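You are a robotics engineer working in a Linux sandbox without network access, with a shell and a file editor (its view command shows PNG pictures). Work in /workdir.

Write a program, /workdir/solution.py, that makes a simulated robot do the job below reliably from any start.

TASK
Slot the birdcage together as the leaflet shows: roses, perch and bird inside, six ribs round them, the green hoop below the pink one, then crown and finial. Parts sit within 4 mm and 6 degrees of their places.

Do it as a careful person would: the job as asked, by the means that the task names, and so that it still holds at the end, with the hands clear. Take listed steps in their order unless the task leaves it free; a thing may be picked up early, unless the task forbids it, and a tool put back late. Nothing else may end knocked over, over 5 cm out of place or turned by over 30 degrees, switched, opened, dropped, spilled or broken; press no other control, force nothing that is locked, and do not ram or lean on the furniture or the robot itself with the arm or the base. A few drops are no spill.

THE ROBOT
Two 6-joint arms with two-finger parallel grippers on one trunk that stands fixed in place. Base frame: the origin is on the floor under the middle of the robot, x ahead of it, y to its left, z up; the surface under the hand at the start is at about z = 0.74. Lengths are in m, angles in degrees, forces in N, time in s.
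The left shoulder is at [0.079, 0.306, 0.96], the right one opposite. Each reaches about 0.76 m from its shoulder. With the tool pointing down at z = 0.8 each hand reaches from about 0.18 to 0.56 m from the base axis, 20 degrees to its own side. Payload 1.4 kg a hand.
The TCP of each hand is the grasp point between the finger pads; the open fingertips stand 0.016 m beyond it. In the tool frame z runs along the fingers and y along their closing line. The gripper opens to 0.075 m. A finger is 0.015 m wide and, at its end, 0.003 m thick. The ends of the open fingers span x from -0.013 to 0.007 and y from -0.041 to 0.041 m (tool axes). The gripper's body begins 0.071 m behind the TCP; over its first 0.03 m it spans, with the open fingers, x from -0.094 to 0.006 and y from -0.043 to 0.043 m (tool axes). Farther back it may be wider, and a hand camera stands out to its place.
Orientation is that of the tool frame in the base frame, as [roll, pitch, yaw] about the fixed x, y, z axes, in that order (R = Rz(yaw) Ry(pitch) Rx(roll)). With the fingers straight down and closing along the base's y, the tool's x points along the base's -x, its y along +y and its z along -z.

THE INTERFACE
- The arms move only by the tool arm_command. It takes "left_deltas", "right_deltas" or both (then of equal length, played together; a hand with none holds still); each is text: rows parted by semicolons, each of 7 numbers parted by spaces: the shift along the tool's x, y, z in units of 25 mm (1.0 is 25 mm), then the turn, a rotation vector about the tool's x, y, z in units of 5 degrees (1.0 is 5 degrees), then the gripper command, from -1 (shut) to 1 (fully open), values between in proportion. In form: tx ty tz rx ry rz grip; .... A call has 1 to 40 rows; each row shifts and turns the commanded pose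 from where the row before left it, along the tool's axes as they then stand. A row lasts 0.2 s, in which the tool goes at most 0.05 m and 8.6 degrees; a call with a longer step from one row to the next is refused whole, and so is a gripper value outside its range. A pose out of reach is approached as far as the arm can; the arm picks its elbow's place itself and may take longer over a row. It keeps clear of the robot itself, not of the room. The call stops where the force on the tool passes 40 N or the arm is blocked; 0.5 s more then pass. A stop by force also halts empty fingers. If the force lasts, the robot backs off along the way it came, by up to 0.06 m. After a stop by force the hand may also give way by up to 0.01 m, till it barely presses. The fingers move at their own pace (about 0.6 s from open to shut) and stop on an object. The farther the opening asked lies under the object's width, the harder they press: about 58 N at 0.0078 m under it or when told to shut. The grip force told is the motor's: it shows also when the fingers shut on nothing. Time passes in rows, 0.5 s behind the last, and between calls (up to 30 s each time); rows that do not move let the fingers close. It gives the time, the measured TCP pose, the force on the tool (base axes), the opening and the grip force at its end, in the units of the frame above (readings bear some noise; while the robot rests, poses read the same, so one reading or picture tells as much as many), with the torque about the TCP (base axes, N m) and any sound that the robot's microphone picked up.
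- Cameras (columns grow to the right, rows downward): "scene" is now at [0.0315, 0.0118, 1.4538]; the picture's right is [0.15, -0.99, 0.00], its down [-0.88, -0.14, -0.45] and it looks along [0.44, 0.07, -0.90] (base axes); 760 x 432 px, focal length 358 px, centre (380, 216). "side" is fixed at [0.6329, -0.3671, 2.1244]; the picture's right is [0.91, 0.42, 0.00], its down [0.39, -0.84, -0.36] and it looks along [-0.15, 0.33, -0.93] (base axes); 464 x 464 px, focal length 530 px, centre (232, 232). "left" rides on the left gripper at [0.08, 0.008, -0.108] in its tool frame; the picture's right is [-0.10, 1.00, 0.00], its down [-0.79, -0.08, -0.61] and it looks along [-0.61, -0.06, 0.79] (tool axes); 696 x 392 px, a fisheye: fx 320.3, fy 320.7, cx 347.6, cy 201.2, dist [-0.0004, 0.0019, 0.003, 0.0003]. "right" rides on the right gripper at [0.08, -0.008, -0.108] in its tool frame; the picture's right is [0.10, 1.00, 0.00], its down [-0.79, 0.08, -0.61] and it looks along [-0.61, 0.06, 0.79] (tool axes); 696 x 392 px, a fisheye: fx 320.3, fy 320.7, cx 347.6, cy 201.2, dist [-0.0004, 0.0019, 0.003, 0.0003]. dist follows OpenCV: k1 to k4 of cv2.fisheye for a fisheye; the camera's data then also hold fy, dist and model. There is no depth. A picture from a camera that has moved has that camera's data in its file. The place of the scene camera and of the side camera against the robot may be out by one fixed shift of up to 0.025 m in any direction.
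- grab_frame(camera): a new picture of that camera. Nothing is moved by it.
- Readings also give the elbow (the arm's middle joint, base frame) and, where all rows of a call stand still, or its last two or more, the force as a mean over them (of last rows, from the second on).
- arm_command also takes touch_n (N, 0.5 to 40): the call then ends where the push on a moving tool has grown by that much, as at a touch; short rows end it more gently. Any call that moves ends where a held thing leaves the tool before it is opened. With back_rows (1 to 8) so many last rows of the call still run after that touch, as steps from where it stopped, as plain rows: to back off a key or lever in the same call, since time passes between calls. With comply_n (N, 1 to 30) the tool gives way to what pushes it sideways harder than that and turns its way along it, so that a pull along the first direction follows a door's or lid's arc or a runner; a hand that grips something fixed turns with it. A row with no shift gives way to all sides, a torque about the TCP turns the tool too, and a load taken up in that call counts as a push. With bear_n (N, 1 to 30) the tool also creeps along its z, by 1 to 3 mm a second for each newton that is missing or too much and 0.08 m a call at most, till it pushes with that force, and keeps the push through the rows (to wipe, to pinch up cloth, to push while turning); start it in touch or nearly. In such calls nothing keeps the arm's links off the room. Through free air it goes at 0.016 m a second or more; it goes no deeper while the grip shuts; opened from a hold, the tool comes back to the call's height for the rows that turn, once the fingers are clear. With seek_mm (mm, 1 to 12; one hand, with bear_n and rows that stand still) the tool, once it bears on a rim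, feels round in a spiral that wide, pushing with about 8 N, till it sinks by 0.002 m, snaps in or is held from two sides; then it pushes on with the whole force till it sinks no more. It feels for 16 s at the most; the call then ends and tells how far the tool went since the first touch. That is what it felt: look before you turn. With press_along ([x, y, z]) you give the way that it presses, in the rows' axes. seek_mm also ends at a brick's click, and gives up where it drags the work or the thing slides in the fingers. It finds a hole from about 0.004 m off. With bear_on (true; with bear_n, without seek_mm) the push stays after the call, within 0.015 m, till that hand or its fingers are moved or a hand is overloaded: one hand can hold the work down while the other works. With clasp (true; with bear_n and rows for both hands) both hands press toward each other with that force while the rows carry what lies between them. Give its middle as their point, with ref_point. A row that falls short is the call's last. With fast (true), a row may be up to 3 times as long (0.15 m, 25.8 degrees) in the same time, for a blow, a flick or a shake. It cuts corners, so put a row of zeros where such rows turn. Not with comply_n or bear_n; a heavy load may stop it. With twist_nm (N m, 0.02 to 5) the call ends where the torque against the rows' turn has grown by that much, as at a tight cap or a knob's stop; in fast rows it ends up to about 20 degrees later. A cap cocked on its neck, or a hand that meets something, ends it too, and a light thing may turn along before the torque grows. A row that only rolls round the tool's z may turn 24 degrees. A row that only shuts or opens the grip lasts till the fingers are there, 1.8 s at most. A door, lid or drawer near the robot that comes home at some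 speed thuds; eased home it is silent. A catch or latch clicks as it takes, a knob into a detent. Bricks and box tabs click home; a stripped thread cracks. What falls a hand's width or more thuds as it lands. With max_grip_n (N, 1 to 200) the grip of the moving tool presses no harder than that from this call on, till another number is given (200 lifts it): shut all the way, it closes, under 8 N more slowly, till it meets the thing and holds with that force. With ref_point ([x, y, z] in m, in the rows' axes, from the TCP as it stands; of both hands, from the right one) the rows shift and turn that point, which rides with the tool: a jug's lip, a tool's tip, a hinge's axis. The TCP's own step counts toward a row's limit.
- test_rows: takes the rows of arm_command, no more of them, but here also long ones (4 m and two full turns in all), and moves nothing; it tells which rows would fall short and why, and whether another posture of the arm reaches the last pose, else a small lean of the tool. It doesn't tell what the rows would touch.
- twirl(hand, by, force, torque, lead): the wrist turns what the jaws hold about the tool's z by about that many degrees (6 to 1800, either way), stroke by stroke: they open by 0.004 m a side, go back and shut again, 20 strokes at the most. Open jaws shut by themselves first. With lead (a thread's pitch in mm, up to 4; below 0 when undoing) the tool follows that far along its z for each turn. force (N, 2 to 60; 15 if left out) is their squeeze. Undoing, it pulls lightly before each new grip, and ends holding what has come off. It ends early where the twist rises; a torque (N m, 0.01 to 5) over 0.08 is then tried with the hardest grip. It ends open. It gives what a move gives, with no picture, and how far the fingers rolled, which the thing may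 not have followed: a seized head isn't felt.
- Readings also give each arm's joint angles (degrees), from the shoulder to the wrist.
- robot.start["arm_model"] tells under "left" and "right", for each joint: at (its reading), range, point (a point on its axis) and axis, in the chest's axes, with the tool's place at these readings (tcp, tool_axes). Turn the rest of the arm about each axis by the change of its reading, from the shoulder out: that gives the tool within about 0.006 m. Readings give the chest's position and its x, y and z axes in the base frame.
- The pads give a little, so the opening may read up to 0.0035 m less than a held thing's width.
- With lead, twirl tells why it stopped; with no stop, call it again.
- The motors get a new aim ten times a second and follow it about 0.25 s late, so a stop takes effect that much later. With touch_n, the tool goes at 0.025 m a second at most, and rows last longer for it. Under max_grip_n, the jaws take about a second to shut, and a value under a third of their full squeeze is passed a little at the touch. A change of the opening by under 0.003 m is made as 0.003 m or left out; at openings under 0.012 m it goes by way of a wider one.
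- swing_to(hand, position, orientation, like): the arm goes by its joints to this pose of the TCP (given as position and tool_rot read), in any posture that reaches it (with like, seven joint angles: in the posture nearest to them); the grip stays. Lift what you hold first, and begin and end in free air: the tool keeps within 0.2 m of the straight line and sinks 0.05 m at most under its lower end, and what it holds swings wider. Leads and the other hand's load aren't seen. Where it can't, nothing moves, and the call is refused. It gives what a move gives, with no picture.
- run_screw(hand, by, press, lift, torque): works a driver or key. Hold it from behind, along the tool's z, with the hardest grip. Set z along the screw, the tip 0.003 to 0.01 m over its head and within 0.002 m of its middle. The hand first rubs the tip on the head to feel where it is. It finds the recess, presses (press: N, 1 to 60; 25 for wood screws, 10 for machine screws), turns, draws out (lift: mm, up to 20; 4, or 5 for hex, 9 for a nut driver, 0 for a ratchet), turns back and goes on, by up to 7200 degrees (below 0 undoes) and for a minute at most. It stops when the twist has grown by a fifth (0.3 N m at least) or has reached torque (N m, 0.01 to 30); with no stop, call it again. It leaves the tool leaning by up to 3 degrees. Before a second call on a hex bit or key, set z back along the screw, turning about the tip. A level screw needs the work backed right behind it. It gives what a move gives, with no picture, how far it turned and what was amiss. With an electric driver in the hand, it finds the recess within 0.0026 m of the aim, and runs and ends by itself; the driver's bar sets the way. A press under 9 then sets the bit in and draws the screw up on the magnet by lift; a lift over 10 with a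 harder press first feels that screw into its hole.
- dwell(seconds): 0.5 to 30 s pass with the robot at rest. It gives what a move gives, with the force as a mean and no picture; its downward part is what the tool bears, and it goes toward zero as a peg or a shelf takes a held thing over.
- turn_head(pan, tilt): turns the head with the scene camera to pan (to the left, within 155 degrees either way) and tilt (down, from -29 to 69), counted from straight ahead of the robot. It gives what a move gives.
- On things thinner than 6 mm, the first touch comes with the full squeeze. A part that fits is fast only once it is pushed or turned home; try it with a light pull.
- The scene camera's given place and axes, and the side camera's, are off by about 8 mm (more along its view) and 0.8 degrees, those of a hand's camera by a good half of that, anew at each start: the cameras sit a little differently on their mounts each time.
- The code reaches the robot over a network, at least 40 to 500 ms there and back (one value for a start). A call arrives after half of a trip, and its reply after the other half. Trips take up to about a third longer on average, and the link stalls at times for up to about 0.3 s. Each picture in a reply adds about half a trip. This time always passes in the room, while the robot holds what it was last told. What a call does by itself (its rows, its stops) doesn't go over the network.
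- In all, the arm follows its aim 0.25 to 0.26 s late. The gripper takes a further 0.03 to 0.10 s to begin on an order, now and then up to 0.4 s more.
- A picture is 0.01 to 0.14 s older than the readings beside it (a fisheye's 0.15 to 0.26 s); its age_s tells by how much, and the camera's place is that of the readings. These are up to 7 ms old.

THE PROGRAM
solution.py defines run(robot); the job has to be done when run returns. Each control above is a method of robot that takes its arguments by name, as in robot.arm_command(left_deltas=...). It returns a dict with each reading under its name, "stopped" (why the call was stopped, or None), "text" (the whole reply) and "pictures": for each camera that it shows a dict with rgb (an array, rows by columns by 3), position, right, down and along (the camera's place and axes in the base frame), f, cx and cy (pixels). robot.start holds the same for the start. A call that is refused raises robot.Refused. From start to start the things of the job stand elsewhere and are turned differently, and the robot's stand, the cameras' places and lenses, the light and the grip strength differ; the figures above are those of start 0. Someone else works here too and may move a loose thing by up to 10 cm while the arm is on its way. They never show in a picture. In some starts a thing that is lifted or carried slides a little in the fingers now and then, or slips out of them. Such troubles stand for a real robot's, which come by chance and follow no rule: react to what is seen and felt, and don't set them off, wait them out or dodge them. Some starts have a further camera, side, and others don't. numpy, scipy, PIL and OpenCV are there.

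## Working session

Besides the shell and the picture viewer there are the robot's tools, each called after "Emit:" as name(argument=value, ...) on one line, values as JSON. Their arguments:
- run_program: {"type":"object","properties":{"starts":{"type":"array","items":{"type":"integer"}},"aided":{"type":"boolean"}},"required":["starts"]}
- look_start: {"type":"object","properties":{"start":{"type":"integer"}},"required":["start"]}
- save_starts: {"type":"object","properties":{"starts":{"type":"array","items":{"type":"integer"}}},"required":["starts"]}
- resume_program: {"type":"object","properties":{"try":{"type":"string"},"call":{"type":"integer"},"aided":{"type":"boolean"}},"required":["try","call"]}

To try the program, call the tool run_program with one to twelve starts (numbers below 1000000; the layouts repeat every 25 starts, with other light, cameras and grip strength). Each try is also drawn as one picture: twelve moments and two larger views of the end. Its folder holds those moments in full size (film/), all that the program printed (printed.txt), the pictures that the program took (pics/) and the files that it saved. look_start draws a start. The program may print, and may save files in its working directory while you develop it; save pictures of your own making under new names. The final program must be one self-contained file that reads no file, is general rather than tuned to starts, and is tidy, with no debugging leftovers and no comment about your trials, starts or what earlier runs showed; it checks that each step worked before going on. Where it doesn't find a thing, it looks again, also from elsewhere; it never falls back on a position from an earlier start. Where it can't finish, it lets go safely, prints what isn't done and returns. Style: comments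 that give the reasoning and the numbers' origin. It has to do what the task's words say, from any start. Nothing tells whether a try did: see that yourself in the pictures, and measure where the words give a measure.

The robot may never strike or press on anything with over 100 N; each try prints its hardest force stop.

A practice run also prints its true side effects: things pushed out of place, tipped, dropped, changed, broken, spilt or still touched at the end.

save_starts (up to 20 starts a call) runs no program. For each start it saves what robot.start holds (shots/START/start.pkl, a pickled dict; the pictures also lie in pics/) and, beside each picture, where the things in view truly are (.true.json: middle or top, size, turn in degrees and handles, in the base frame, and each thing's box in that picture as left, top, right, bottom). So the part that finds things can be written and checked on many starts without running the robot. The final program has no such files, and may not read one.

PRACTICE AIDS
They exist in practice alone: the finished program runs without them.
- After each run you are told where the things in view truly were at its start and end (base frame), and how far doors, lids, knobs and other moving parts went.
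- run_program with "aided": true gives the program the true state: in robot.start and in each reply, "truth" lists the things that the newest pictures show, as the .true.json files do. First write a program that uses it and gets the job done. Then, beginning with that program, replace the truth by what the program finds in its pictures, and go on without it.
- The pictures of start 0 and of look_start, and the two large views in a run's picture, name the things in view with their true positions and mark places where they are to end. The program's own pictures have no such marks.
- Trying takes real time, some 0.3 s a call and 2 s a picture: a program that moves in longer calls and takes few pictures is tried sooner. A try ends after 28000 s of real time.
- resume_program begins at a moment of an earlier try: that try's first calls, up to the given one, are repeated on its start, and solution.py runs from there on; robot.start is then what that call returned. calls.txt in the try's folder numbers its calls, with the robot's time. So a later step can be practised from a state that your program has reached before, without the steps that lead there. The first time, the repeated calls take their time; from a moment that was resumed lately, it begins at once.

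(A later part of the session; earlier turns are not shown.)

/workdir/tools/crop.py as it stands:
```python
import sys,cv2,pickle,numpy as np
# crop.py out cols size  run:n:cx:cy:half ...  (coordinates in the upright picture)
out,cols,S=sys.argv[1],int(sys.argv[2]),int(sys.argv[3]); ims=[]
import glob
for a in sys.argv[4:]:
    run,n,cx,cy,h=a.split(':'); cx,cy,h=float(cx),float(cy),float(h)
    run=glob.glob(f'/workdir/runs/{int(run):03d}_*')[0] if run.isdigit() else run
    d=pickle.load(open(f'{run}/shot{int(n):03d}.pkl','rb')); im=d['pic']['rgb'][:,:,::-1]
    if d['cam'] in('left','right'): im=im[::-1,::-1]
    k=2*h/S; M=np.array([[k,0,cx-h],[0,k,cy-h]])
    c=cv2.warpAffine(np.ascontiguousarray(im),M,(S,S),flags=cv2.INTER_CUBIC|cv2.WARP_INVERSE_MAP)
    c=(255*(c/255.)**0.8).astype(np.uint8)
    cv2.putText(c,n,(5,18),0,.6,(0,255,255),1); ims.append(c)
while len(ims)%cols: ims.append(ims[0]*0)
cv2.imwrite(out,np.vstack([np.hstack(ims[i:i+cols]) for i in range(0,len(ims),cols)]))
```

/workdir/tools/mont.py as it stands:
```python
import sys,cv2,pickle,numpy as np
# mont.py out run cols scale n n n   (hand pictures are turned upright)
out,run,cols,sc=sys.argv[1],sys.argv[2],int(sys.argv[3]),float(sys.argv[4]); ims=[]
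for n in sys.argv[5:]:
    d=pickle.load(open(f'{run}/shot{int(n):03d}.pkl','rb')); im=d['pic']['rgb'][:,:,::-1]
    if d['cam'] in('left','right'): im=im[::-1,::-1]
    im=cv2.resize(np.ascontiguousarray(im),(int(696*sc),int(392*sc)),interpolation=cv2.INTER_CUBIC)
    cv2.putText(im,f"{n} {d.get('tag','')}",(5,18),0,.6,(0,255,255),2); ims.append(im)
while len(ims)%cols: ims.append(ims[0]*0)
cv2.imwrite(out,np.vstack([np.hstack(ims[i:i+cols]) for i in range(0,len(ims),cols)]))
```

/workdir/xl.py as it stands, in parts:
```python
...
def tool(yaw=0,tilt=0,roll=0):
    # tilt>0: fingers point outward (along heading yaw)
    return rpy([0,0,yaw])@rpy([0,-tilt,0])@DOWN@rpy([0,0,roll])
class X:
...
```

View /workdir/v/a.png

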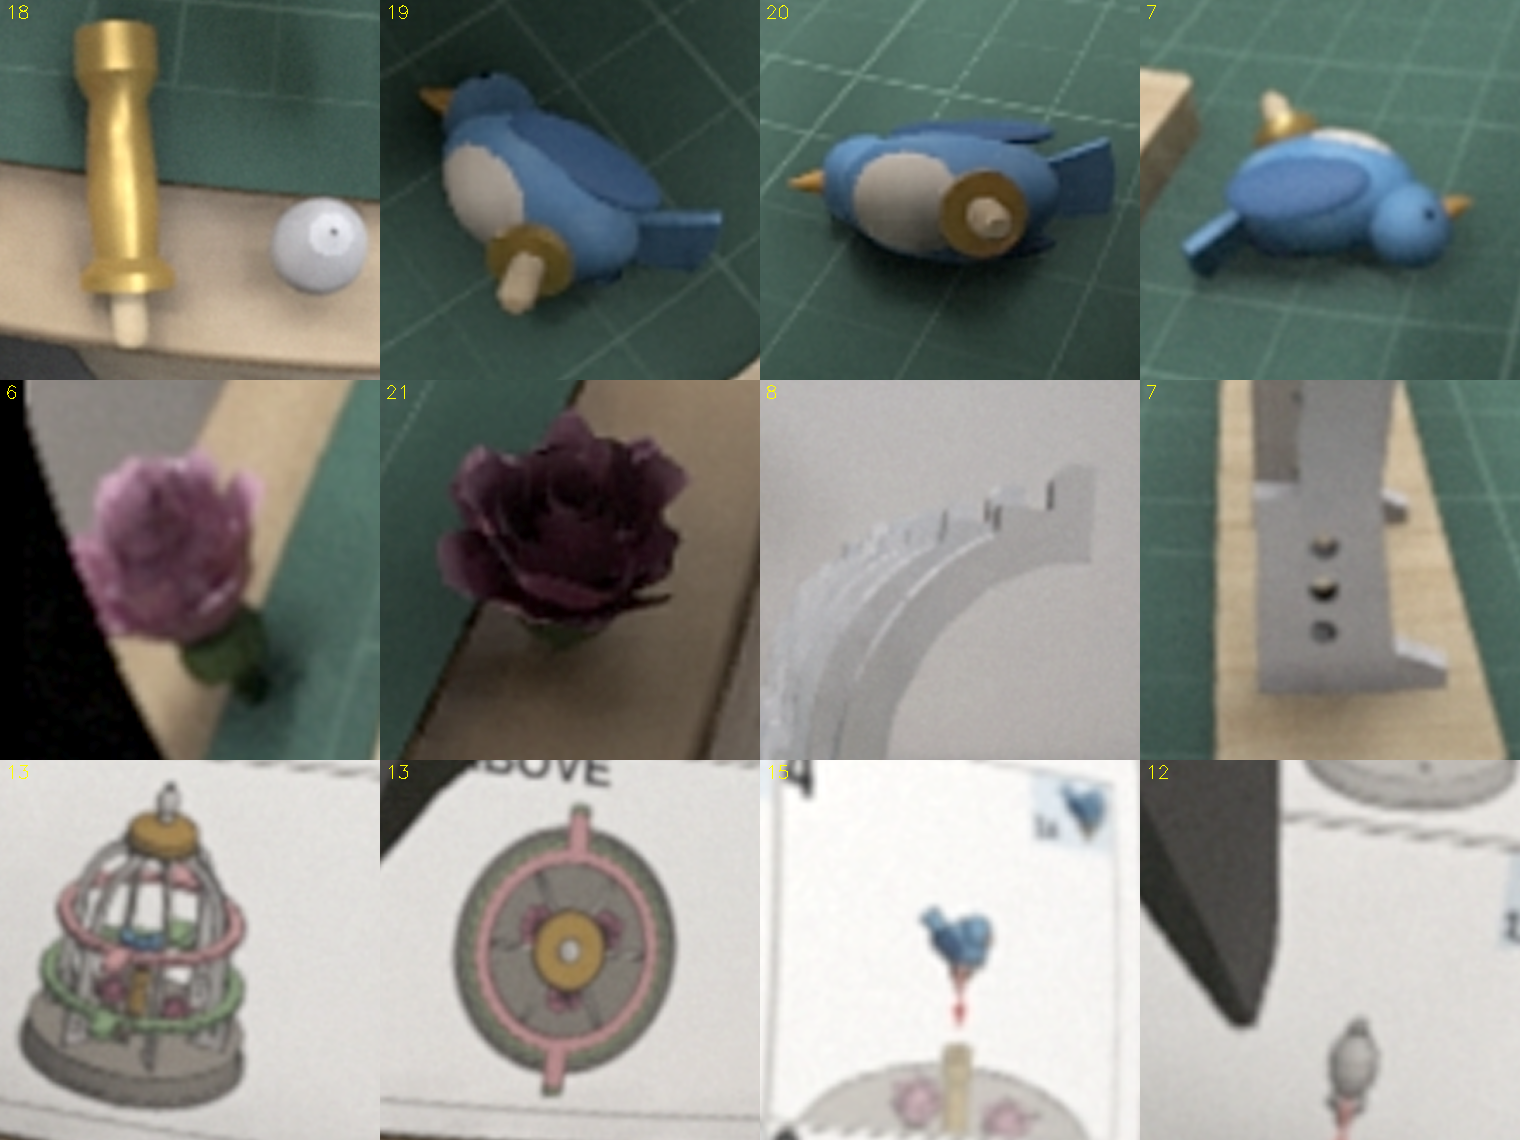

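```bash
cd /workdir
cat > tools/cam.py <<'E'
import numpy as np,cv2,pickle,glob,sys
sys.path.insert(0,'/workdir')
from xl import *
def load(run,n):
    run=glob.glob(f'/workdir/runs/{int(run):03d}_*')[0]
    return pickle.load(open(f'{run}/shot{int(n):03d}.pkl','rb'))
def campose(p):
    R=np.c_[p['right'],p['down'],p['along']]; U,_,V=np.linalg.svd(R); return U@V,np.array(p['position'],float)
def proj(p,Xc):
    if 'dist' in p:
        r=np.hypot(Xc[...,0],Xc[...,1])+1e-12; t=np.arctan2(r,Xc[...,2]); k=p['dist']; t2=t*t
        d=t*(1+t2*(k[0]+t2*(k[1]+t2*(k[2]+t2*k[3]))))/r
        return np.stack([p['f']*d*Xc[...,0]+p['cx'],p['fy']*d*Xc[...,1]+p['cy']],-1)
    return np.stack([p['f']*Xc[...,0]/Xc[...,2]+p['cx'],p['f']*Xc[...,1]/Xc[...,2]+p['cy']],-1)
def rect(p,R,t,x0,x1,y0,y1,z,res):
    xs=np.arange(x1,x0,-res);ys=np.arange(y1,y0,-res)
    P=np.stack(list(np.meshgrid(xs,ys,indexing='ij'))+[np.full((len(xs),len(ys)),z)],-1)
    uv=proj(p,(P-t)@R).astype(np.float32)
    return cv2.remap(p['rgb'][:,:,::-1].copy(),uv[...,0],uv[...,1],cv2.INTER_CUBIC)
E
cat > tools/t3.py <<'E'
from cam import *
ims=[]
for n in(1,3,4):
    p=load(6,n)['pic'];R,t=campose(p)
    im=rect(p,R,t,.2,.62,-.56,.40,.746,.0007); im=(255*(im/255.)**.7).astype(np.uint8)
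    for x in(.22,.58):
        for y in(-.53,.37): cv2.circle(im,(int((.40-y)/.0007),int((.62-x)/.0007)),4,(0,0,255),1)
    cv2.circle(im,(int((.40+.08)/.0007),int((.62-.435)/.0007)),4,(0,0,255),1)
    ims.append(im)
cv2.imwrite('../v/a.png',np.vstack(ims[:2]))
E
cd tools; python3 t3.py
```

```text
(no output)
```

View /workdir/v/a.png

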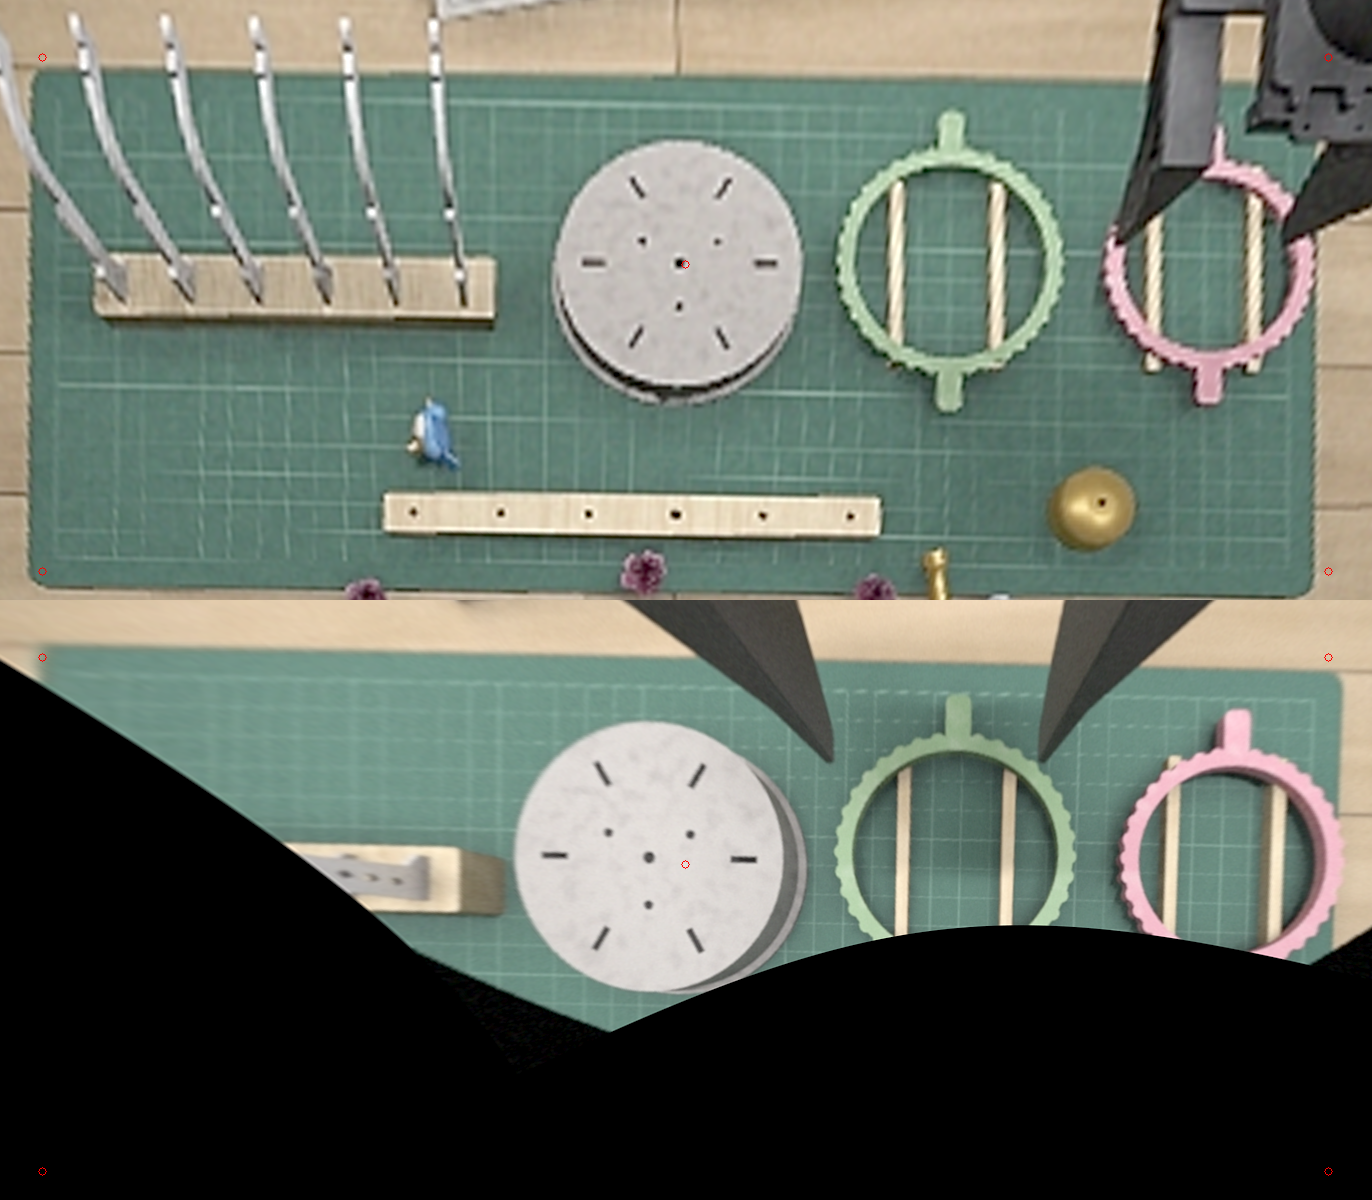

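```bash
cd /workdir; python3 - <<'E'
import cv2,numpy as np
ims=[cv2.resize(cv2.imread(f'shots/{s}/pics/000_scene.png'),(380,216),interpolation=cv2.INTER_AREA) for s in range(2,22)]
cv2.imwrite('v/a.png',np.vstack([np.hstack(ims[i:i+4]) for i in range(0,20,4)]))
ims=[cv2.resize(cv2.imread(f'shots/{s}/pics/000_right.png')[::-1,::-1],(380,214),interpolation=cv2.INTER_AREA) for s in range(2,22)]
cv2.imwrite('v/b.png',np.vstack([np.hstack(ims[i:i+4]) for i in range(0,20,4)]))
E
```

```text
(no output)
```

View /workdir/v/a.png

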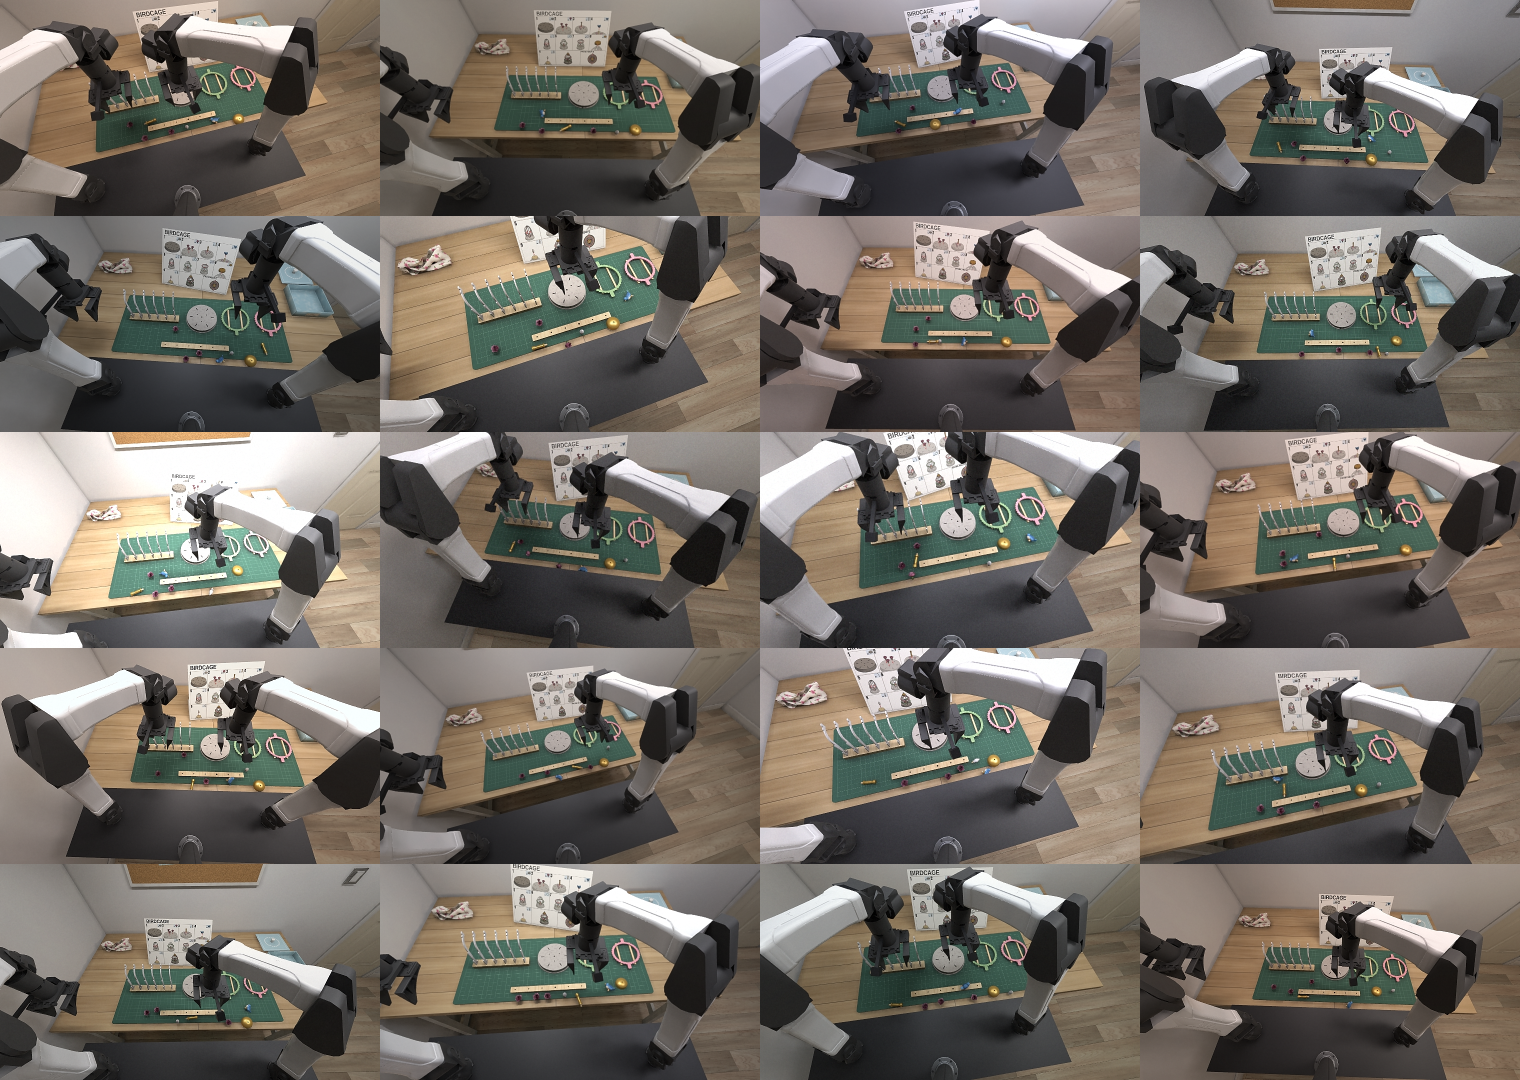

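View /workdir/v/b.png

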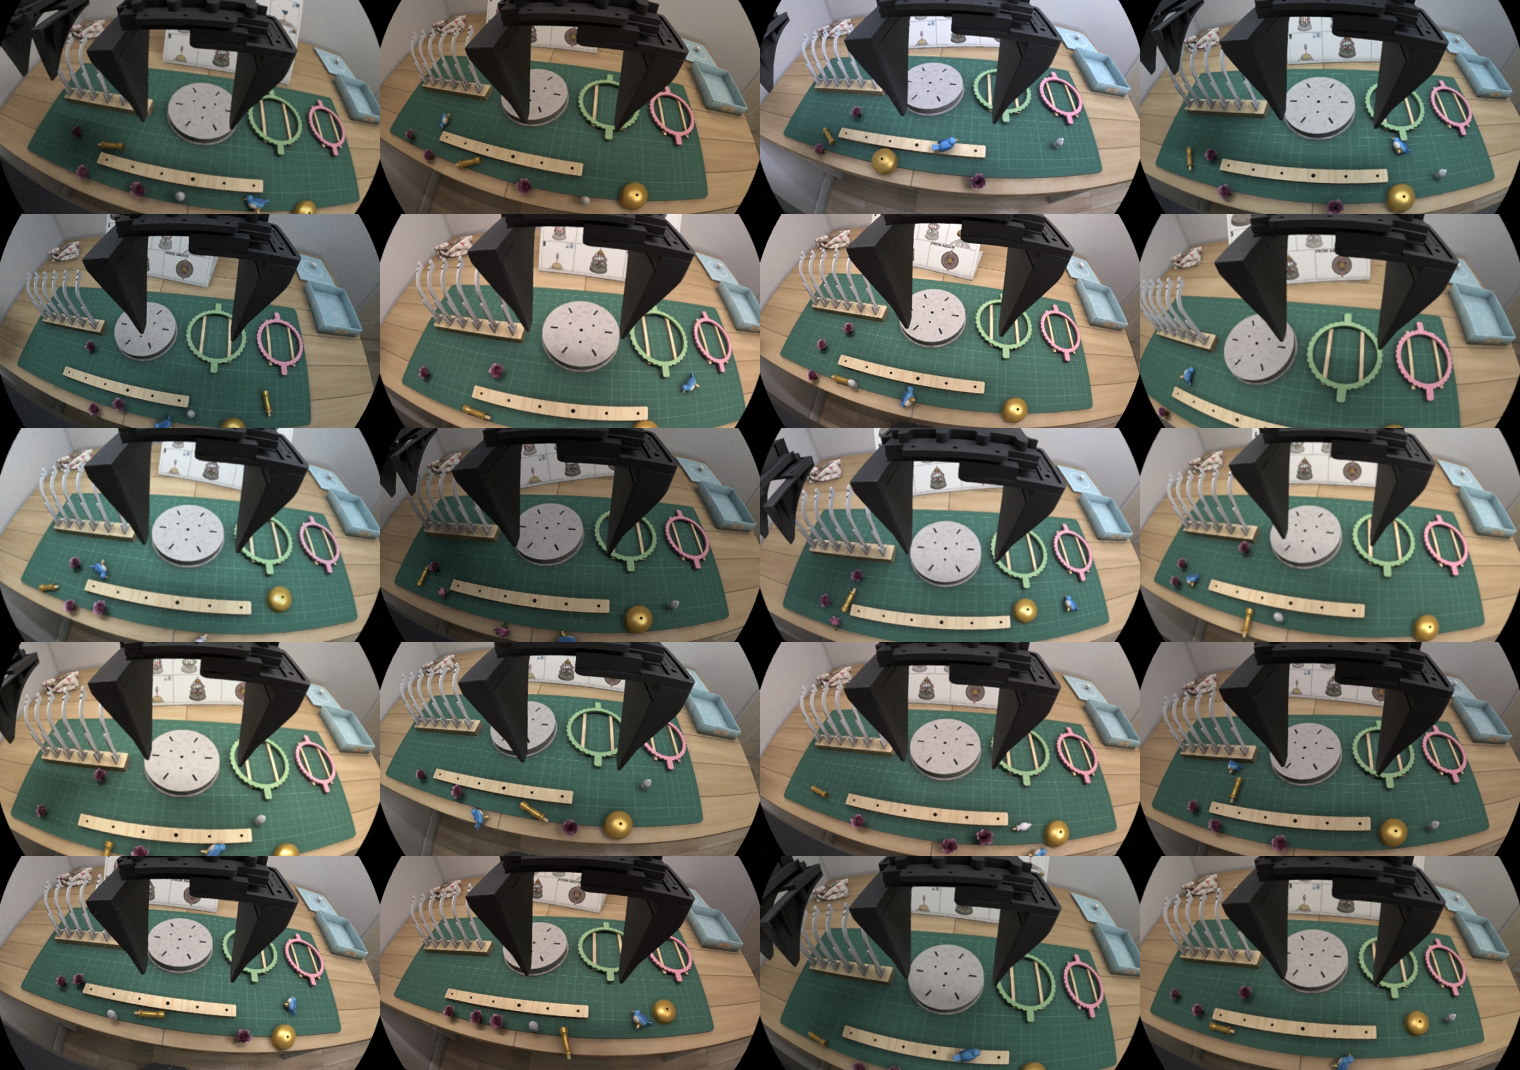

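```bash
mkdir -p /workdir/src; cd /workdir; cat > src/a_geom.py <<'E'
import itertools

import cv2
import numpy as np
from scipy.spatial import ConvexHull, cKDTree
from scipy.spatial.transform import Rotation

# ----------------------------------------------------------------------------------------------
# Poses. Lengths are in mm and angles in degrees throughout; a pose is a 4 x 4 matrix.
# ----------------------------------------------------------------------------------------------

X, Y, Z = np.eye(3)


def unit(v):
    v = np.asarray(v, float)
    return v / (np.linalg.norm(v, axis=-1, keepdims=True) + 1e-12)


def turn(vector):
    """Rotation matrix of a rotation vector in degrees."""
    return cv2.Rodrigues(np.radians(np.asarray(vector, float)))[0]


def turn_of(R):
    return np.degrees(Rotation.from_matrix(R).as_rotvec())


def pose(R=None, p=(0, 0, 0)):
    T = np.eye(4)
    if R is not None:
        T[:3, :3] = R
    T[:3, 3] = p
    return T


def inverse(T):
    return pose(T[:3, :3].T, -T[:3, :3].T @ T[:3, 3])


def carry(T, points):
    return np.asarray(points, float) @ T[:3, :3].T + T[:3, 3]


def shifted(T, by):
    return pose(T[:3, :3], T[:3, 3] + by)


def nudged(T, step, about=None):
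    """T turned by step[3:] about a point (its own origin by default) and shifted by step[:3]."""
    about = T[:3, 3] if about is None else about
    R = turn(step[3:])
    return pose(R @ T[:3, :3], R @ (T[:3, 3] - about) + about + step[:3])


def step_between(A, B):
    """The step that nudges A into B."""
    return np.r_[B[:3, 3] - A[:3, 3], turn_of(B[:3, :3] @ A[:3, :3].T)]


def angle_between(a, b):
    return np.degrees(np.arccos(np.clip(np.sum(unit(a) * unit(b), -1), -1, 1)))


def swing(a, b):
    """The smallest rotation that takes direction a to direction b."""
    axis = np.cross(a, b)
    if np.linalg.norm(axis) < 1e-9:
        axis = np.cross(a, [0.3, 0.5, 0.8])
    return turn(unit(axis) * angle_between(a, b))


def heading(degrees):
    a = np.radians(degrees)
    return np.stack([np.cos(a), np.sin(a), np.zeros_like(a)], -1)
E
cat > src/b_view.py <<'E'


# ----------------------------------------------------------------------------------------------
# Pictures
# ----------------------------------------------------------------------------------------------

class View:
    """A picture with its lens, and the camera's pose T in whatever frame is being worked in."""

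    def __init__(self, picture):
        self.rgb = np.asarray(picture["rgb"], np.float32)
        self.height, self.width = self.rgb.shape[:2]
        self.f = np.array([picture["f"], picture.get("fy", picture["f"])], float)
        self.centre = np.array([picture["cx"], picture["cy"]], float)
        self.dist = picture.get("dist")
        u, _, vt = np.linalg.svd(np.c_[picture["right"], picture["down"], picture["along"]])
        self.told = pose(u @ vt, np.asarray(picture["position"], float) * 1000)
        self.T = self.told.copy()

    def _bend(self, angle):
        k, a2 = self.dist, angle * angle
        return 1 + a2 * (k[0] + a2 * (k[1] + a2 * (k[2] + a2 * k[3])))

    def pixels(self, points, T=None):
        T = self.T if T is None else T
        c = (np.asarray(points, float) - T[:3, 3]) @ T[:3, :3]
        if self.dist is None:
            scale = 1 / np.maximum(c[..., 2], 1e-3)
        else:
            r = np.hypot(c[..., 0], c[..., 1]) + 1e-9
            angle = np.arctan2(r, c[..., 2])
            scale = angle * self._bend(angle) / r
        return c[..., :2] * scale[..., None] * self.f + self.centre

    def own_rays(self, pixels):
        """Unit rays in the camera's axes."""
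        m = (np.asarray(pixels, float) - self.centre) / self.f
        if self.dist is None:
            return unit(np.concatenate([m, np.ones_like(m[..., :1])], -1))
        r = angle = np.linalg.norm(m, axis=-1, keepdims=True) + 1e-9
        for _ in range(4):
            angle = r / self._bend(angle)
        return np.concatenate([m / r * np.sin(angle), np.cos(angle)], -1)

    def rays(self, pixels):
        return self.own_rays(pixels) @ self.T[:3, :3].T

    def on_level(self, pixels, z):
        """Where the rays of these pixels meet the level plane at height z."""
        d = self.rays(pixels)
        return self.T[:3, 3] + d * (z - self.T[2, 3]) / np.minimum(d[..., 2:], -1e-3)

    def shows(self, pixels, margin=3):
        inside = ((pixels >= margin) & (pixels <= [self.width - 1 - margin, self.height - 1 - margin])).all(-1)
        if self.dist is not None:
            # The fisheye's image circle ends about 350 px from the centre.
            inside &= np.linalg.norm(pixels - self.centre, axis=-1) < 335
        return inside


def sample(image, pixels):
    """Bilinear look-up at an array of pixels of any shape."""
    flat = np.clip(pixels.reshape(-1, 2), -10, 2000).astype(np.float32)
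    width = 512
    padded = np.resize(flat, (-(-max(len(flat), 1) // width), width, 2)) if len(flat) else np.zeros((1, 1, 2), "f")
    out = cv2.remap(image, padded, None, cv2.INTER_LINEAR, borderMode=cv2.BORDER_REPLICATE)
    return out.reshape((-1,) + image.shape[2:])[:len(flat)].reshape(pixels.shape[:-1] + image.shape[2:])
E
cat > tools/g0.py <<'E'
import sys,glob,pickle,time
exec(open('/workdir/src/a_geom.py').read()); exec(open('/workdir/src/b_view.py').read())
np.set_printoptions(precision=2,suppress=True,linewidth=200)
def load(run,n):
    run=glob.glob(f'/workdir/runs/{int(run):03d}_*')[0]
    return pickle.load(open(f'{run}/shot{int(n):03d}.pkl','rb'))
def matmask(v):
    s=cv2.GaussianBlur(v.rgb,(0,0),1.2)+4; r,g,b=s[...,0],s[...,1],s[...,2]
    return (g>1.14*r)&(g>1.0*b)&(b>0.95*r)&(g>20)
def ridges(v):
    g=np.log(v.rgb@np.float32([.4,.4,.2])+10); s=cv2.GaussianBlur(g,(0,0),1.0)
    gy,gx=np.gradient(s); gxy,gxx=np.gradient(gx); gyy=np.gradient(gy,axis=0)
    lam=(gxx+gyy)/2-np.hypot((gxx-gyy)/2,gxy)
    sm=lambda a:cv2.GaussianBlur(a,(0,0),1.5)
    w=np.maximum(-lam,0)
    a=0.5*np.arctan2(-2*sm(gxy*w),sm((gyy-gxx)*w)); nx,ny=np.cos(a),np.sin(a)
    t=-(gx*nx+gy*ny)/np.minimum(lam,-1e-6)
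    m=cv2.erode(matmask(v).astype(np.uint8),np.ones((5,5),np.uint8))>0
    if m.sum()<500: return None
    thr=max(2.5*np.median(np.abs(lam[m])),0.004)
    k=m&(-lam>thr)&(np.abs(t*nx)<.55)&(np.abs(t*ny)<.55)
    y,x=np.nonzero(k); n=np.c_[nx[k],ny[k]]
    return np.c_[x,y]+t[k][:,None]*n,n,-lam[k]
G0=np.array([-195.,-430.])
def grid_fit(v,T):
    uv,n,st=ridges(v)
    d=v.own_rays(uv); m=unit(np.cross(d,v.own_rays(uv+n[:,::-1]*[1,-1])))
    R=T[:3,:3].copy(); ok=(d@R[2]<-0.3); d,m,uv,st=d[ok],m[ok],uv[ok],st[ok]
    for s in(8,6,4,3,3):
        M=m@R.T; fam=(np.abs(M[:,1])<np.abs(M[:,0])).astype(int); A=np.eye(3)[fam]  # the line runs along A
        r=np.degrees((M*A).sum(1)); J=np.cross(M,A); w=1/(1+(r/s)**2)**2
        R=turn(-np.linalg.solve((J.T*w)@J+np.eye(3),(J.T*w)@r))@R
    ok=np.abs(r)<8; d,uv,fam,st=d[ok],uv[ok],fam[ok],st[ok]; ax=1-fam; i=np.arange(len(d))
    D=d@R.T; q=(D[:,:2]/-D[:,2:])[i,ax]; w=D[:,2]**4
    hs=T[2,3]+np.arange(-25,25.1,1.); S=np.array([(w[ax==a]*np.exp(2j*np.pi/20*hs[:,None]*q[ax==a])).sum(1) for a in(0,1)])
    k=np.abs(S).sum(0).argmax(); xy=G0-np.angle(S[:,k])*20/2/np.pi; xy+=20*np.round((T[:2,3]-xy)/20)
    T=pose(R,[*xy,hs[k]])
    for s in(4,3,2,1.5,1,.7,.7):
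        D=d@T[:3,:3].T; L=T[2,3]/-D[:,2]; P=D*L[:,None]; c=(P+T[:3,3])[i,ax]-G0[ax]; e=c-20*np.round(c/20)
        N=np.eye(3)[ax]; N[:,2]=-D[i,ax]/D[:,2]; pm=v.f[0]/L/np.linalg.norm(N,axis=1)
        J=np.c_[N,np.radians(np.cross(P,N))]*pm[:,None]; r=e*pm; w=(pm*20>7)/(1+(r/s)**2)**2
        H=(J.T*w)@J; T=nudged(T,-np.linalg.solve(H+1e-3*np.eye(6),(J.T*w)@r))
    use=pm*20>7
    return T,dict(n=use.sum(),inl=(np.abs(r[use])<.8).mean(),med=np.median(np.abs(r[use])),sd=np.sqrt(np.diag(np.linalg.inv(H))),uv=uv,r=r,use=use,st=st)
if __name__=='__main__':
  B=pose(p=[435,-80,746]); ims=[]
  for n in[2,3,4,5,6,7,8,9,12,13,16,17,18,19,20,21]:
    d=load(6,n); v=View(d['pic']); T0=inverse(B)@v.told; t=time.time(); T,o=grid_fit(v,T0)
    rd=d['read'];h=d['cam'];tool=inverse(B)@pose(Rotation.from_euler('xyz',rd[h+'_tool_rot'],degrees=True).as_matrix(),np.array(rd[h+'_position'])*1000)
    print(n,h,'cam',step_between(T0,T),'tcp',step_between(tool,T@inverse(T0)@tool)[:3],o['n'],'%.2f %.2f'%(o['inl'],o['med']),o['sd'],'%.2fs'%(time.time()-t))
    if n in(3,6,18,20):
        im=cv2.resize(v.rgb[:,:,::-1].astype(np.uint8),None,fx=1.2,fy=1.2)
        for p,r in zip(o['uv'][o['use']],o['r'][o['use']]): im[int(p[1]*1.2),int(p[0]*1.2)]=(0,255,255) if abs(r)<.8 else (0,0,255)
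        ims.append(im[::-1,::-1])
  cv2.imwrite('/workdir/v/a.png',np.vstack([np.hstack(ims[:2]),np.hstack(ims[2:])]))
E
python3 tools/g0.py
```

```text
2 right cam [11.2  20.61 -2.4   0.86  0.54  1.23] tcp [10.05 24.06 -3.12] 2884 0.91 0.19 [0.17 0.13 0.13 0.03 0.04 0.02] 0.11s
3 right cam [ 2.29 10.56 -3.55  2.28 -1.69  1.59] tcp [ 4.9  17.01 -0.42] 3589 0.29 1.48 [0.34 0.19 0.25 0.04 0.1  0.03] 0.08s
4 right cam [12.35 17.92 -2.88 -0.62  0.55  1.35] tcp [11.17 18.93 -3.84] 3859 0.94 0.20 [0.13 0.1  0.07 0.02 0.03 0.01] 0.07s
5 right cam [ -4.3  -10.74   0.92  -3.23   1.89   0.86] tcp [ -8.01 -14.37  -5.06] 4548 0.34 1.64 [0.3  0.15 0.14 0.04 0.08 0.02] 0.08s
6 right cam [-11.96   6.59   0.84  -0.9    0.4    1.34] tcp [-14.91   6.99  -1.26] 2650 0.96 0.19 [0.13 0.08 0.07 0.02 0.02 0.02] 0.05s
7 right cam [ 7.53  5.08  1.31 -1.23  0.08  1.03] tcp [ 5.19  4.85 -1.47] 3376 0.96 0.18 [0.11 0.06 0.1  0.02 0.02 0.02] 0.06s
8 right cam [ 6.55  4.7   2.2  -1.11 -0.1   0.89] tcp [ 4.51  5.15 -0.3 ] 1667 0.98 0.19 [0.28 0.2  0.27 0.05 0.03 0.04] 0.05s
9 right cam [ 6.57  3.64  2.19 -1.14 -0.08  0.68] tcp [ 5.    4.23 -0.36] 985 0.99 0.19 [0.7  0.45 0.89 0.14 0.06 0.09] 0.05s
12 right cam [-9.59 -0.34  0.65 -1.42  0.51  1.37] tcp [-10.99   1.44  -1.46] 2092 0.88 0.17 [0.32 0.14 0.37 0.06 0.1  0.03] 0.05s
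13 right cam [-29.35  -1.81   1.47  -1.19   0.81   0.98] tcp [-30.66  -0.69  -1.06] 1733 0.90 0.15 [0.39 0.15 0.48 0.08 0.11 0.05] 0.05s
16 right cam [11.47  1.08 -2.54  0.88  0.38  1.26] tcp [10.55  4.49 -2.94] 5413 0.91 0.23 [0.07 0.06 0.05 0.01 0.03 0.01] 0.07s
17 right cam [ 8.43 -3.07  0.51  0.19  0.71  1.17] tcp [ 8.84 -0.63 -1.03] 4129 0.89 0.22 [0.06 0.08 0.08 0.02 0.03 0.02] 0.07s
18 right cam [10.07 -3.76 -2.76  1.28 -0.37  1.43] tcp [10.61  0.42 -2.14] 3617 0.43 0.97 [0.15 0.16 0.17 0.04 0.06 0.02] 0.06s
19 left cam [-19.65  11.55   8.76  -1.64  -0.3   -1.79] tcp [-20.29   6.39  10.22] 6692 0.90 0.19 [0.07 0.06 0.06 0.01 0.02 0.01] 0.08s
20 left cam [ 7.68 11.64 -0.18 -0.7  -0.89 -2.39] tcp [3.87 8.79 2.  ] 3381 0.88 0.19 [0.06 0.07 0.09 0.02 0.02 0.02] 0.06s
21 left cam [-12.39  11.31   0.38  -0.83  -0.46  -2.23] tcp [-15.93   8.47   2.28] 3634 0.86 0.23 [0.09 0.11 0.13 0.02 0.03 0.02] 0.06s
```

```bash
cd /workdir; python3 - <<'E'
s=open('tools/g0.py').read()
a=s.index("    D=d@R.T; q="); b=s.index("    use=pm*20>7")
s=s[:a]+'''    D=d@R.T; Q=D[:,:2]/-D[:,2:]; q=Q[i,ax]; h0=T[2,3]
    cand=Q[::max(1,len(Q)//60)]*h0; W=np.exp(-((Q[None]*h0-cand[:,None])**2).sum(-1)/2/30**2)*D[:,2]**2
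    w=W[np.minimum(W[:,ax==0].sum(1),W[:,ax==1].sum(1)).argmax()]
    hs=h0+np.arange(-20,20.1,1.); S=np.array([(w[ax==a]*np.exp(2j*np.pi/20*hs[:,None]*q[ax==a])).sum(1) for a in(0,1)])
    k=np.abs(S).sum(0).argmax(); xy=G0-np.angle(S[:,k])*20/2/np.pi; xy+=20*np.round((T[:2,3]-xy)/20)
    T=T1=pose(R,[*xy,hs[k]]); gate=w/w.max(); prior=np.diag(1/np.array([20,20,10,3,3,3.])**2)
    for it,s in enumerate((4,3,3,2,2,2,1.5,1.5,1,1,.7,.7)):
        D=d@T[:3,:3].T; L=T[2,3]/-D[:,2]; P=D*L[:,None]; c=(P+T[:3,3])[i,ax]-G0[ax]; e=c-20*np.round(c/20)
        N=np.eye(3)[ax]; N[:,2]=-D[i,ax]/D[:,2]; pm=v.f[0]/L/np.linalg.norm(N,axis=1)
        J=np.c_[N,np.radians(np.cross(P,N))]
        if it: gate=np.einsum('ij,jk,ik->i',J,np.linalg.inv(H),J)*(s*8)**2<4**2
        J=J*pm[:,None]; r=e*pm; w=gate*(pm*20>7)/(1+(r/s)**2)**2
        H=(J.T*w)@J+prior*s*s*16; T=nudged(T,-np.linalg.solve(H,(J.T*w)@r+prior*s*s*16@step_between(T1,T)))
'''+s[b:]
open('tools/g0.py','w').write(s)
E
python3 tools/g0.py
cat > tools/t4.py <<'E'
exec(open('/workdir/tools/g0.py').read().split("if __name__")[0])
def rect(v,x0,x1,y0,y1,z,res):
    xs=np.arange(x1,x0,-res);ys=np.arange(y1,y0,-res)
    P=np.stack(list(np.meshgrid(xs,ys,indexing='ij'))+[np.full((len(xs),len(ys)),z)],-1)
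    return sample(v.rgb,v.pixels(P))[:,:,::-1]
if __name__=='__main__':
  B=pose(p=[435,-80,746]); ims=[]
  for n in[3,4,5,6,7,19]:
    d=load(6,n); v=View(d['pic']); T0=inverse(B)@v.told; v.T,o=grid_fit(v,T0)
    im=rect(v,-100,100,-100,100,25,.5).astype(np.uint8).copy()
    cv2.drawMarker(im,(200,200),(0,0,255)); ims.append(im)
  cv2.imwrite('/workdir/v/a.png',np.vstack([np.hstack(ims[:3]),np.hstack(ims[3:])]))
E
python3 tools/t4.py
```

```text
2 right cam [11.18 20.59 -2.45  0.87  0.54  1.24] tcp [10.04 24.05 -3.15] 2884 0.91 0.19 [0.17 0.13 0.13 0.03 0.04 0.02] 0.10s
3 right cam [11.17 19.54 -1.75  0.11  0.71  1.32] tcp [ 9.69 21.77 -2.83] 3683 0.92 0.20 [0.15 0.08 0.08 0.01 0.04 0.01] 0.09s
4 right cam [12.38 -2.   -2.89 -0.64  0.56  1.35] tcp [11.19 -1.03 -3.86] 3859 0.94 0.18 [0.13 0.1  0.07 0.01 0.03 0.01] 0.09s
5 right cam [-7.43  0.82 -1.36 -0.94  0.64  1.12] tcp [-9.51  1.12 -3.27] 4412 0.92 0.18 [0.1  0.07 0.06 0.02 0.02 0.01] 0.10s
6 right cam [ 8.03  6.6   0.85 -0.9   0.4   1.33] tcp [ 5.08  7.   -1.26] 2650 0.96 0.19 [0.13 0.08 0.07 0.02 0.02 0.02] 0.07s
7 right cam [ 7.53  5.08  1.3  -1.23  0.08  1.03] tcp [ 5.18  4.84 -1.47] 3376 0.96 0.18 [0.11 0.06 0.1  0.02 0.02 0.02] 0.08s
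8 right cam [ 6.36  3.12  1.83 -1.03 -0.12  0.86] tcp [ 4.38  3.56 -0.48] 1666 0.93 0.25 [0.29 7.14 0.31 0.06 0.04 0.04] 0.06s
9 right cam [  2.14   2.47 -12.     1.13  -1.49   0.91] tcp [-0.37  2.58 -8.73] 864 0.39 1.04 [7.14 7.14 3.57 1.07 1.07 1.07] 0.06s
12 right cam [-9.42 -0.36  0.56 -1.4   0.55  1.38] tcp [-10.86   1.46  -1.61] 2092 0.88 0.17 [0.32 0.14 0.36 0.06 0.09 0.03] 0.10s
13 right cam [-29.01  -1.86   1.07  -1.12   0.84   1.02] tcp [-30.38  -0.58  -1.48] 1733 0.91 0.16 [0.39 0.15 0.47 0.07 0.11 0.05] 0.09s
16 right cam [11.54  1.09 -2.51  0.88  0.41  1.26] tcp [10.57  4.49 -2.94] 5415 0.91 0.23 [0.07 0.06 0.05 0.01 0.03 0.01] 0.16s
17 right cam [ 8.43 -3.08  0.52  0.19  0.71  1.17] tcp [ 8.84 -0.63 -1.03] 4129 0.89 0.21 [0.06 0.08 0.08 0.02 0.03 0.02] 0.13s
18 right cam [12.17 -0.29 -4.36  0.36  0.06  1.04] tcp [11.9   1.56 -4.36] 3642 0.79 0.27 [0.1  0.07 0.09 0.01 0.04 0.01] 0.12s
19 left cam [ 0.35 11.55  8.77 -1.64 -0.3  -1.79] tcp [-0.29  6.39 10.23] 6692 0.90 0.19 [0.07 0.06 0.06 0.01 0.02 0.01] 0.17s
20 left cam [ 7.69 11.64 -0.19 -0.7  -0.89 -2.39] tcp [3.87 8.79 1.99] 3381 0.88 0.19 [0.06 0.07 0.09 0.02 0.02 0.02] 0.11s
21 left cam [-12.38  11.32   0.42  -0.83  -0.45  -2.23] tcp [-15.93   8.48   2.31] 3634 0.86 0.23 [0.09 0.11 0.13 0.02 0.03 0.02] 0.12s
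```

View /workdir/v/a.png

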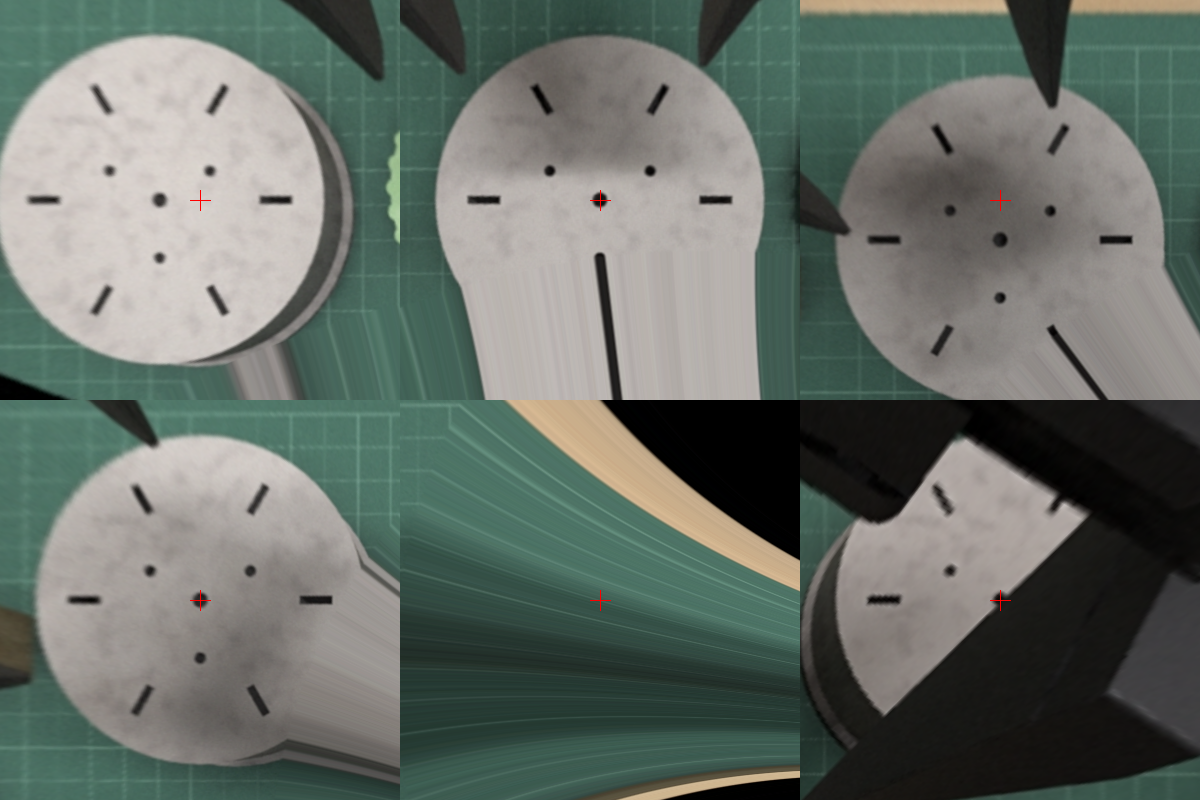

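```bash
cd /workdir; cat > tools/meas.py <<'E'
exec(open('/workdir/tools/g0.py').read().split("if __name__")[0])
def ortho(v,O,U,V,u0,u1,v0,v1,res,step=10,gamma=.7):
    """picture of the plane O+u*U+v*V; u to the right, v up; with ticks"""
    us=np.arange(u0,u1,res);vs=np.arange(v1,v0,-res)
    P=np.array(O,float)+us[None,:,None]*np.array(U,float)+vs[:,None,None]*np.array(V,float)
    px=v.pixels(P); im=cv2.remap(v.rgb,px.astype(np.float32),None,cv2.INTER_CUBIC)[:,:,::-1]
    im=(255*np.clip(im/255,0,1)**gamma).astype(np.uint8).copy()
    for u in np.arange(np.ceil(u0/step)*step,u1,step):
        cv2.putText(im,'%g'%u,(int((u-u0)/res)-8,im.shape[0]-3),0,.35,(0,255,255),1)
        for w in np.arange(np.ceil(v0/step)*step,v1,step):
            cv2.circle(im,(int(round((u-u0)/res)),int(round((v1-w)/res))),1,(0,0,255),-1)
    for w in np.arange(np.ceil(v0/step)*step,v1,step): cv2.putText(im,'%g'%w,(1,int((v1-w)/res)+4),0,.35,(0,255,255),1)
    return im
def tile(ims,cols,out='/workdir/v/a.png'):
    H=max(i.shape[0] for i in ims)
    rows=[]
    for k in range(0,len(ims),cols):
        r=ims[k:k+cols];H=max(i.shape[0] for i in r); rows.append(np.hstack([np.pad(i,((0,H-i.shape[0]),(0,3),(0,0))) for i in r]))
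    W=max(r.shape[1] for r in rows)
    cv2.imwrite(out,np.vstack([np.pad(r,((0,3),(0,W-r.shape[1]),(0,0))) for r in rows]))
def loc6(n):
    d=load(6,n); v=View(d['pic']); T0=inverse(pose(p=[435,-80,746]))@v.told
    T,o=grid_fit(v,T0); e=T[:3,3]-T0[:3,3]-([9,1,0] if d['cam']=='right' else [4,10,0]); T[:2,3]-=20*np.round(e[:2]/20); v.T=T
    return v
E
cat > tools/t5.py <<'E'
exec(open('/workdir/tools/meas.py').read())
tile([ortho(loc6(3),[0,0,14],-Y,X,95,280,-40,125,.25),ortho(loc6(2),[0,0,14],-Y,X,275,460,-40,125,.25),
ortho(loc6(19),[0,0,10],-Y,X,-230,-40,-190,-130,.25),ortho(loc6(16),[0,0,10],-Y,X,50,180,-190,-130,.25),
ortho(loc6(19),[0,0,20],-Y,X,-320,-110,-50,20,.25),ortho(loc6(4),[0,0,20],-Y,X,-200,-110,-50,20,.25)],2)
E
python3 tools/t5.py
```

```text
(no output)
```

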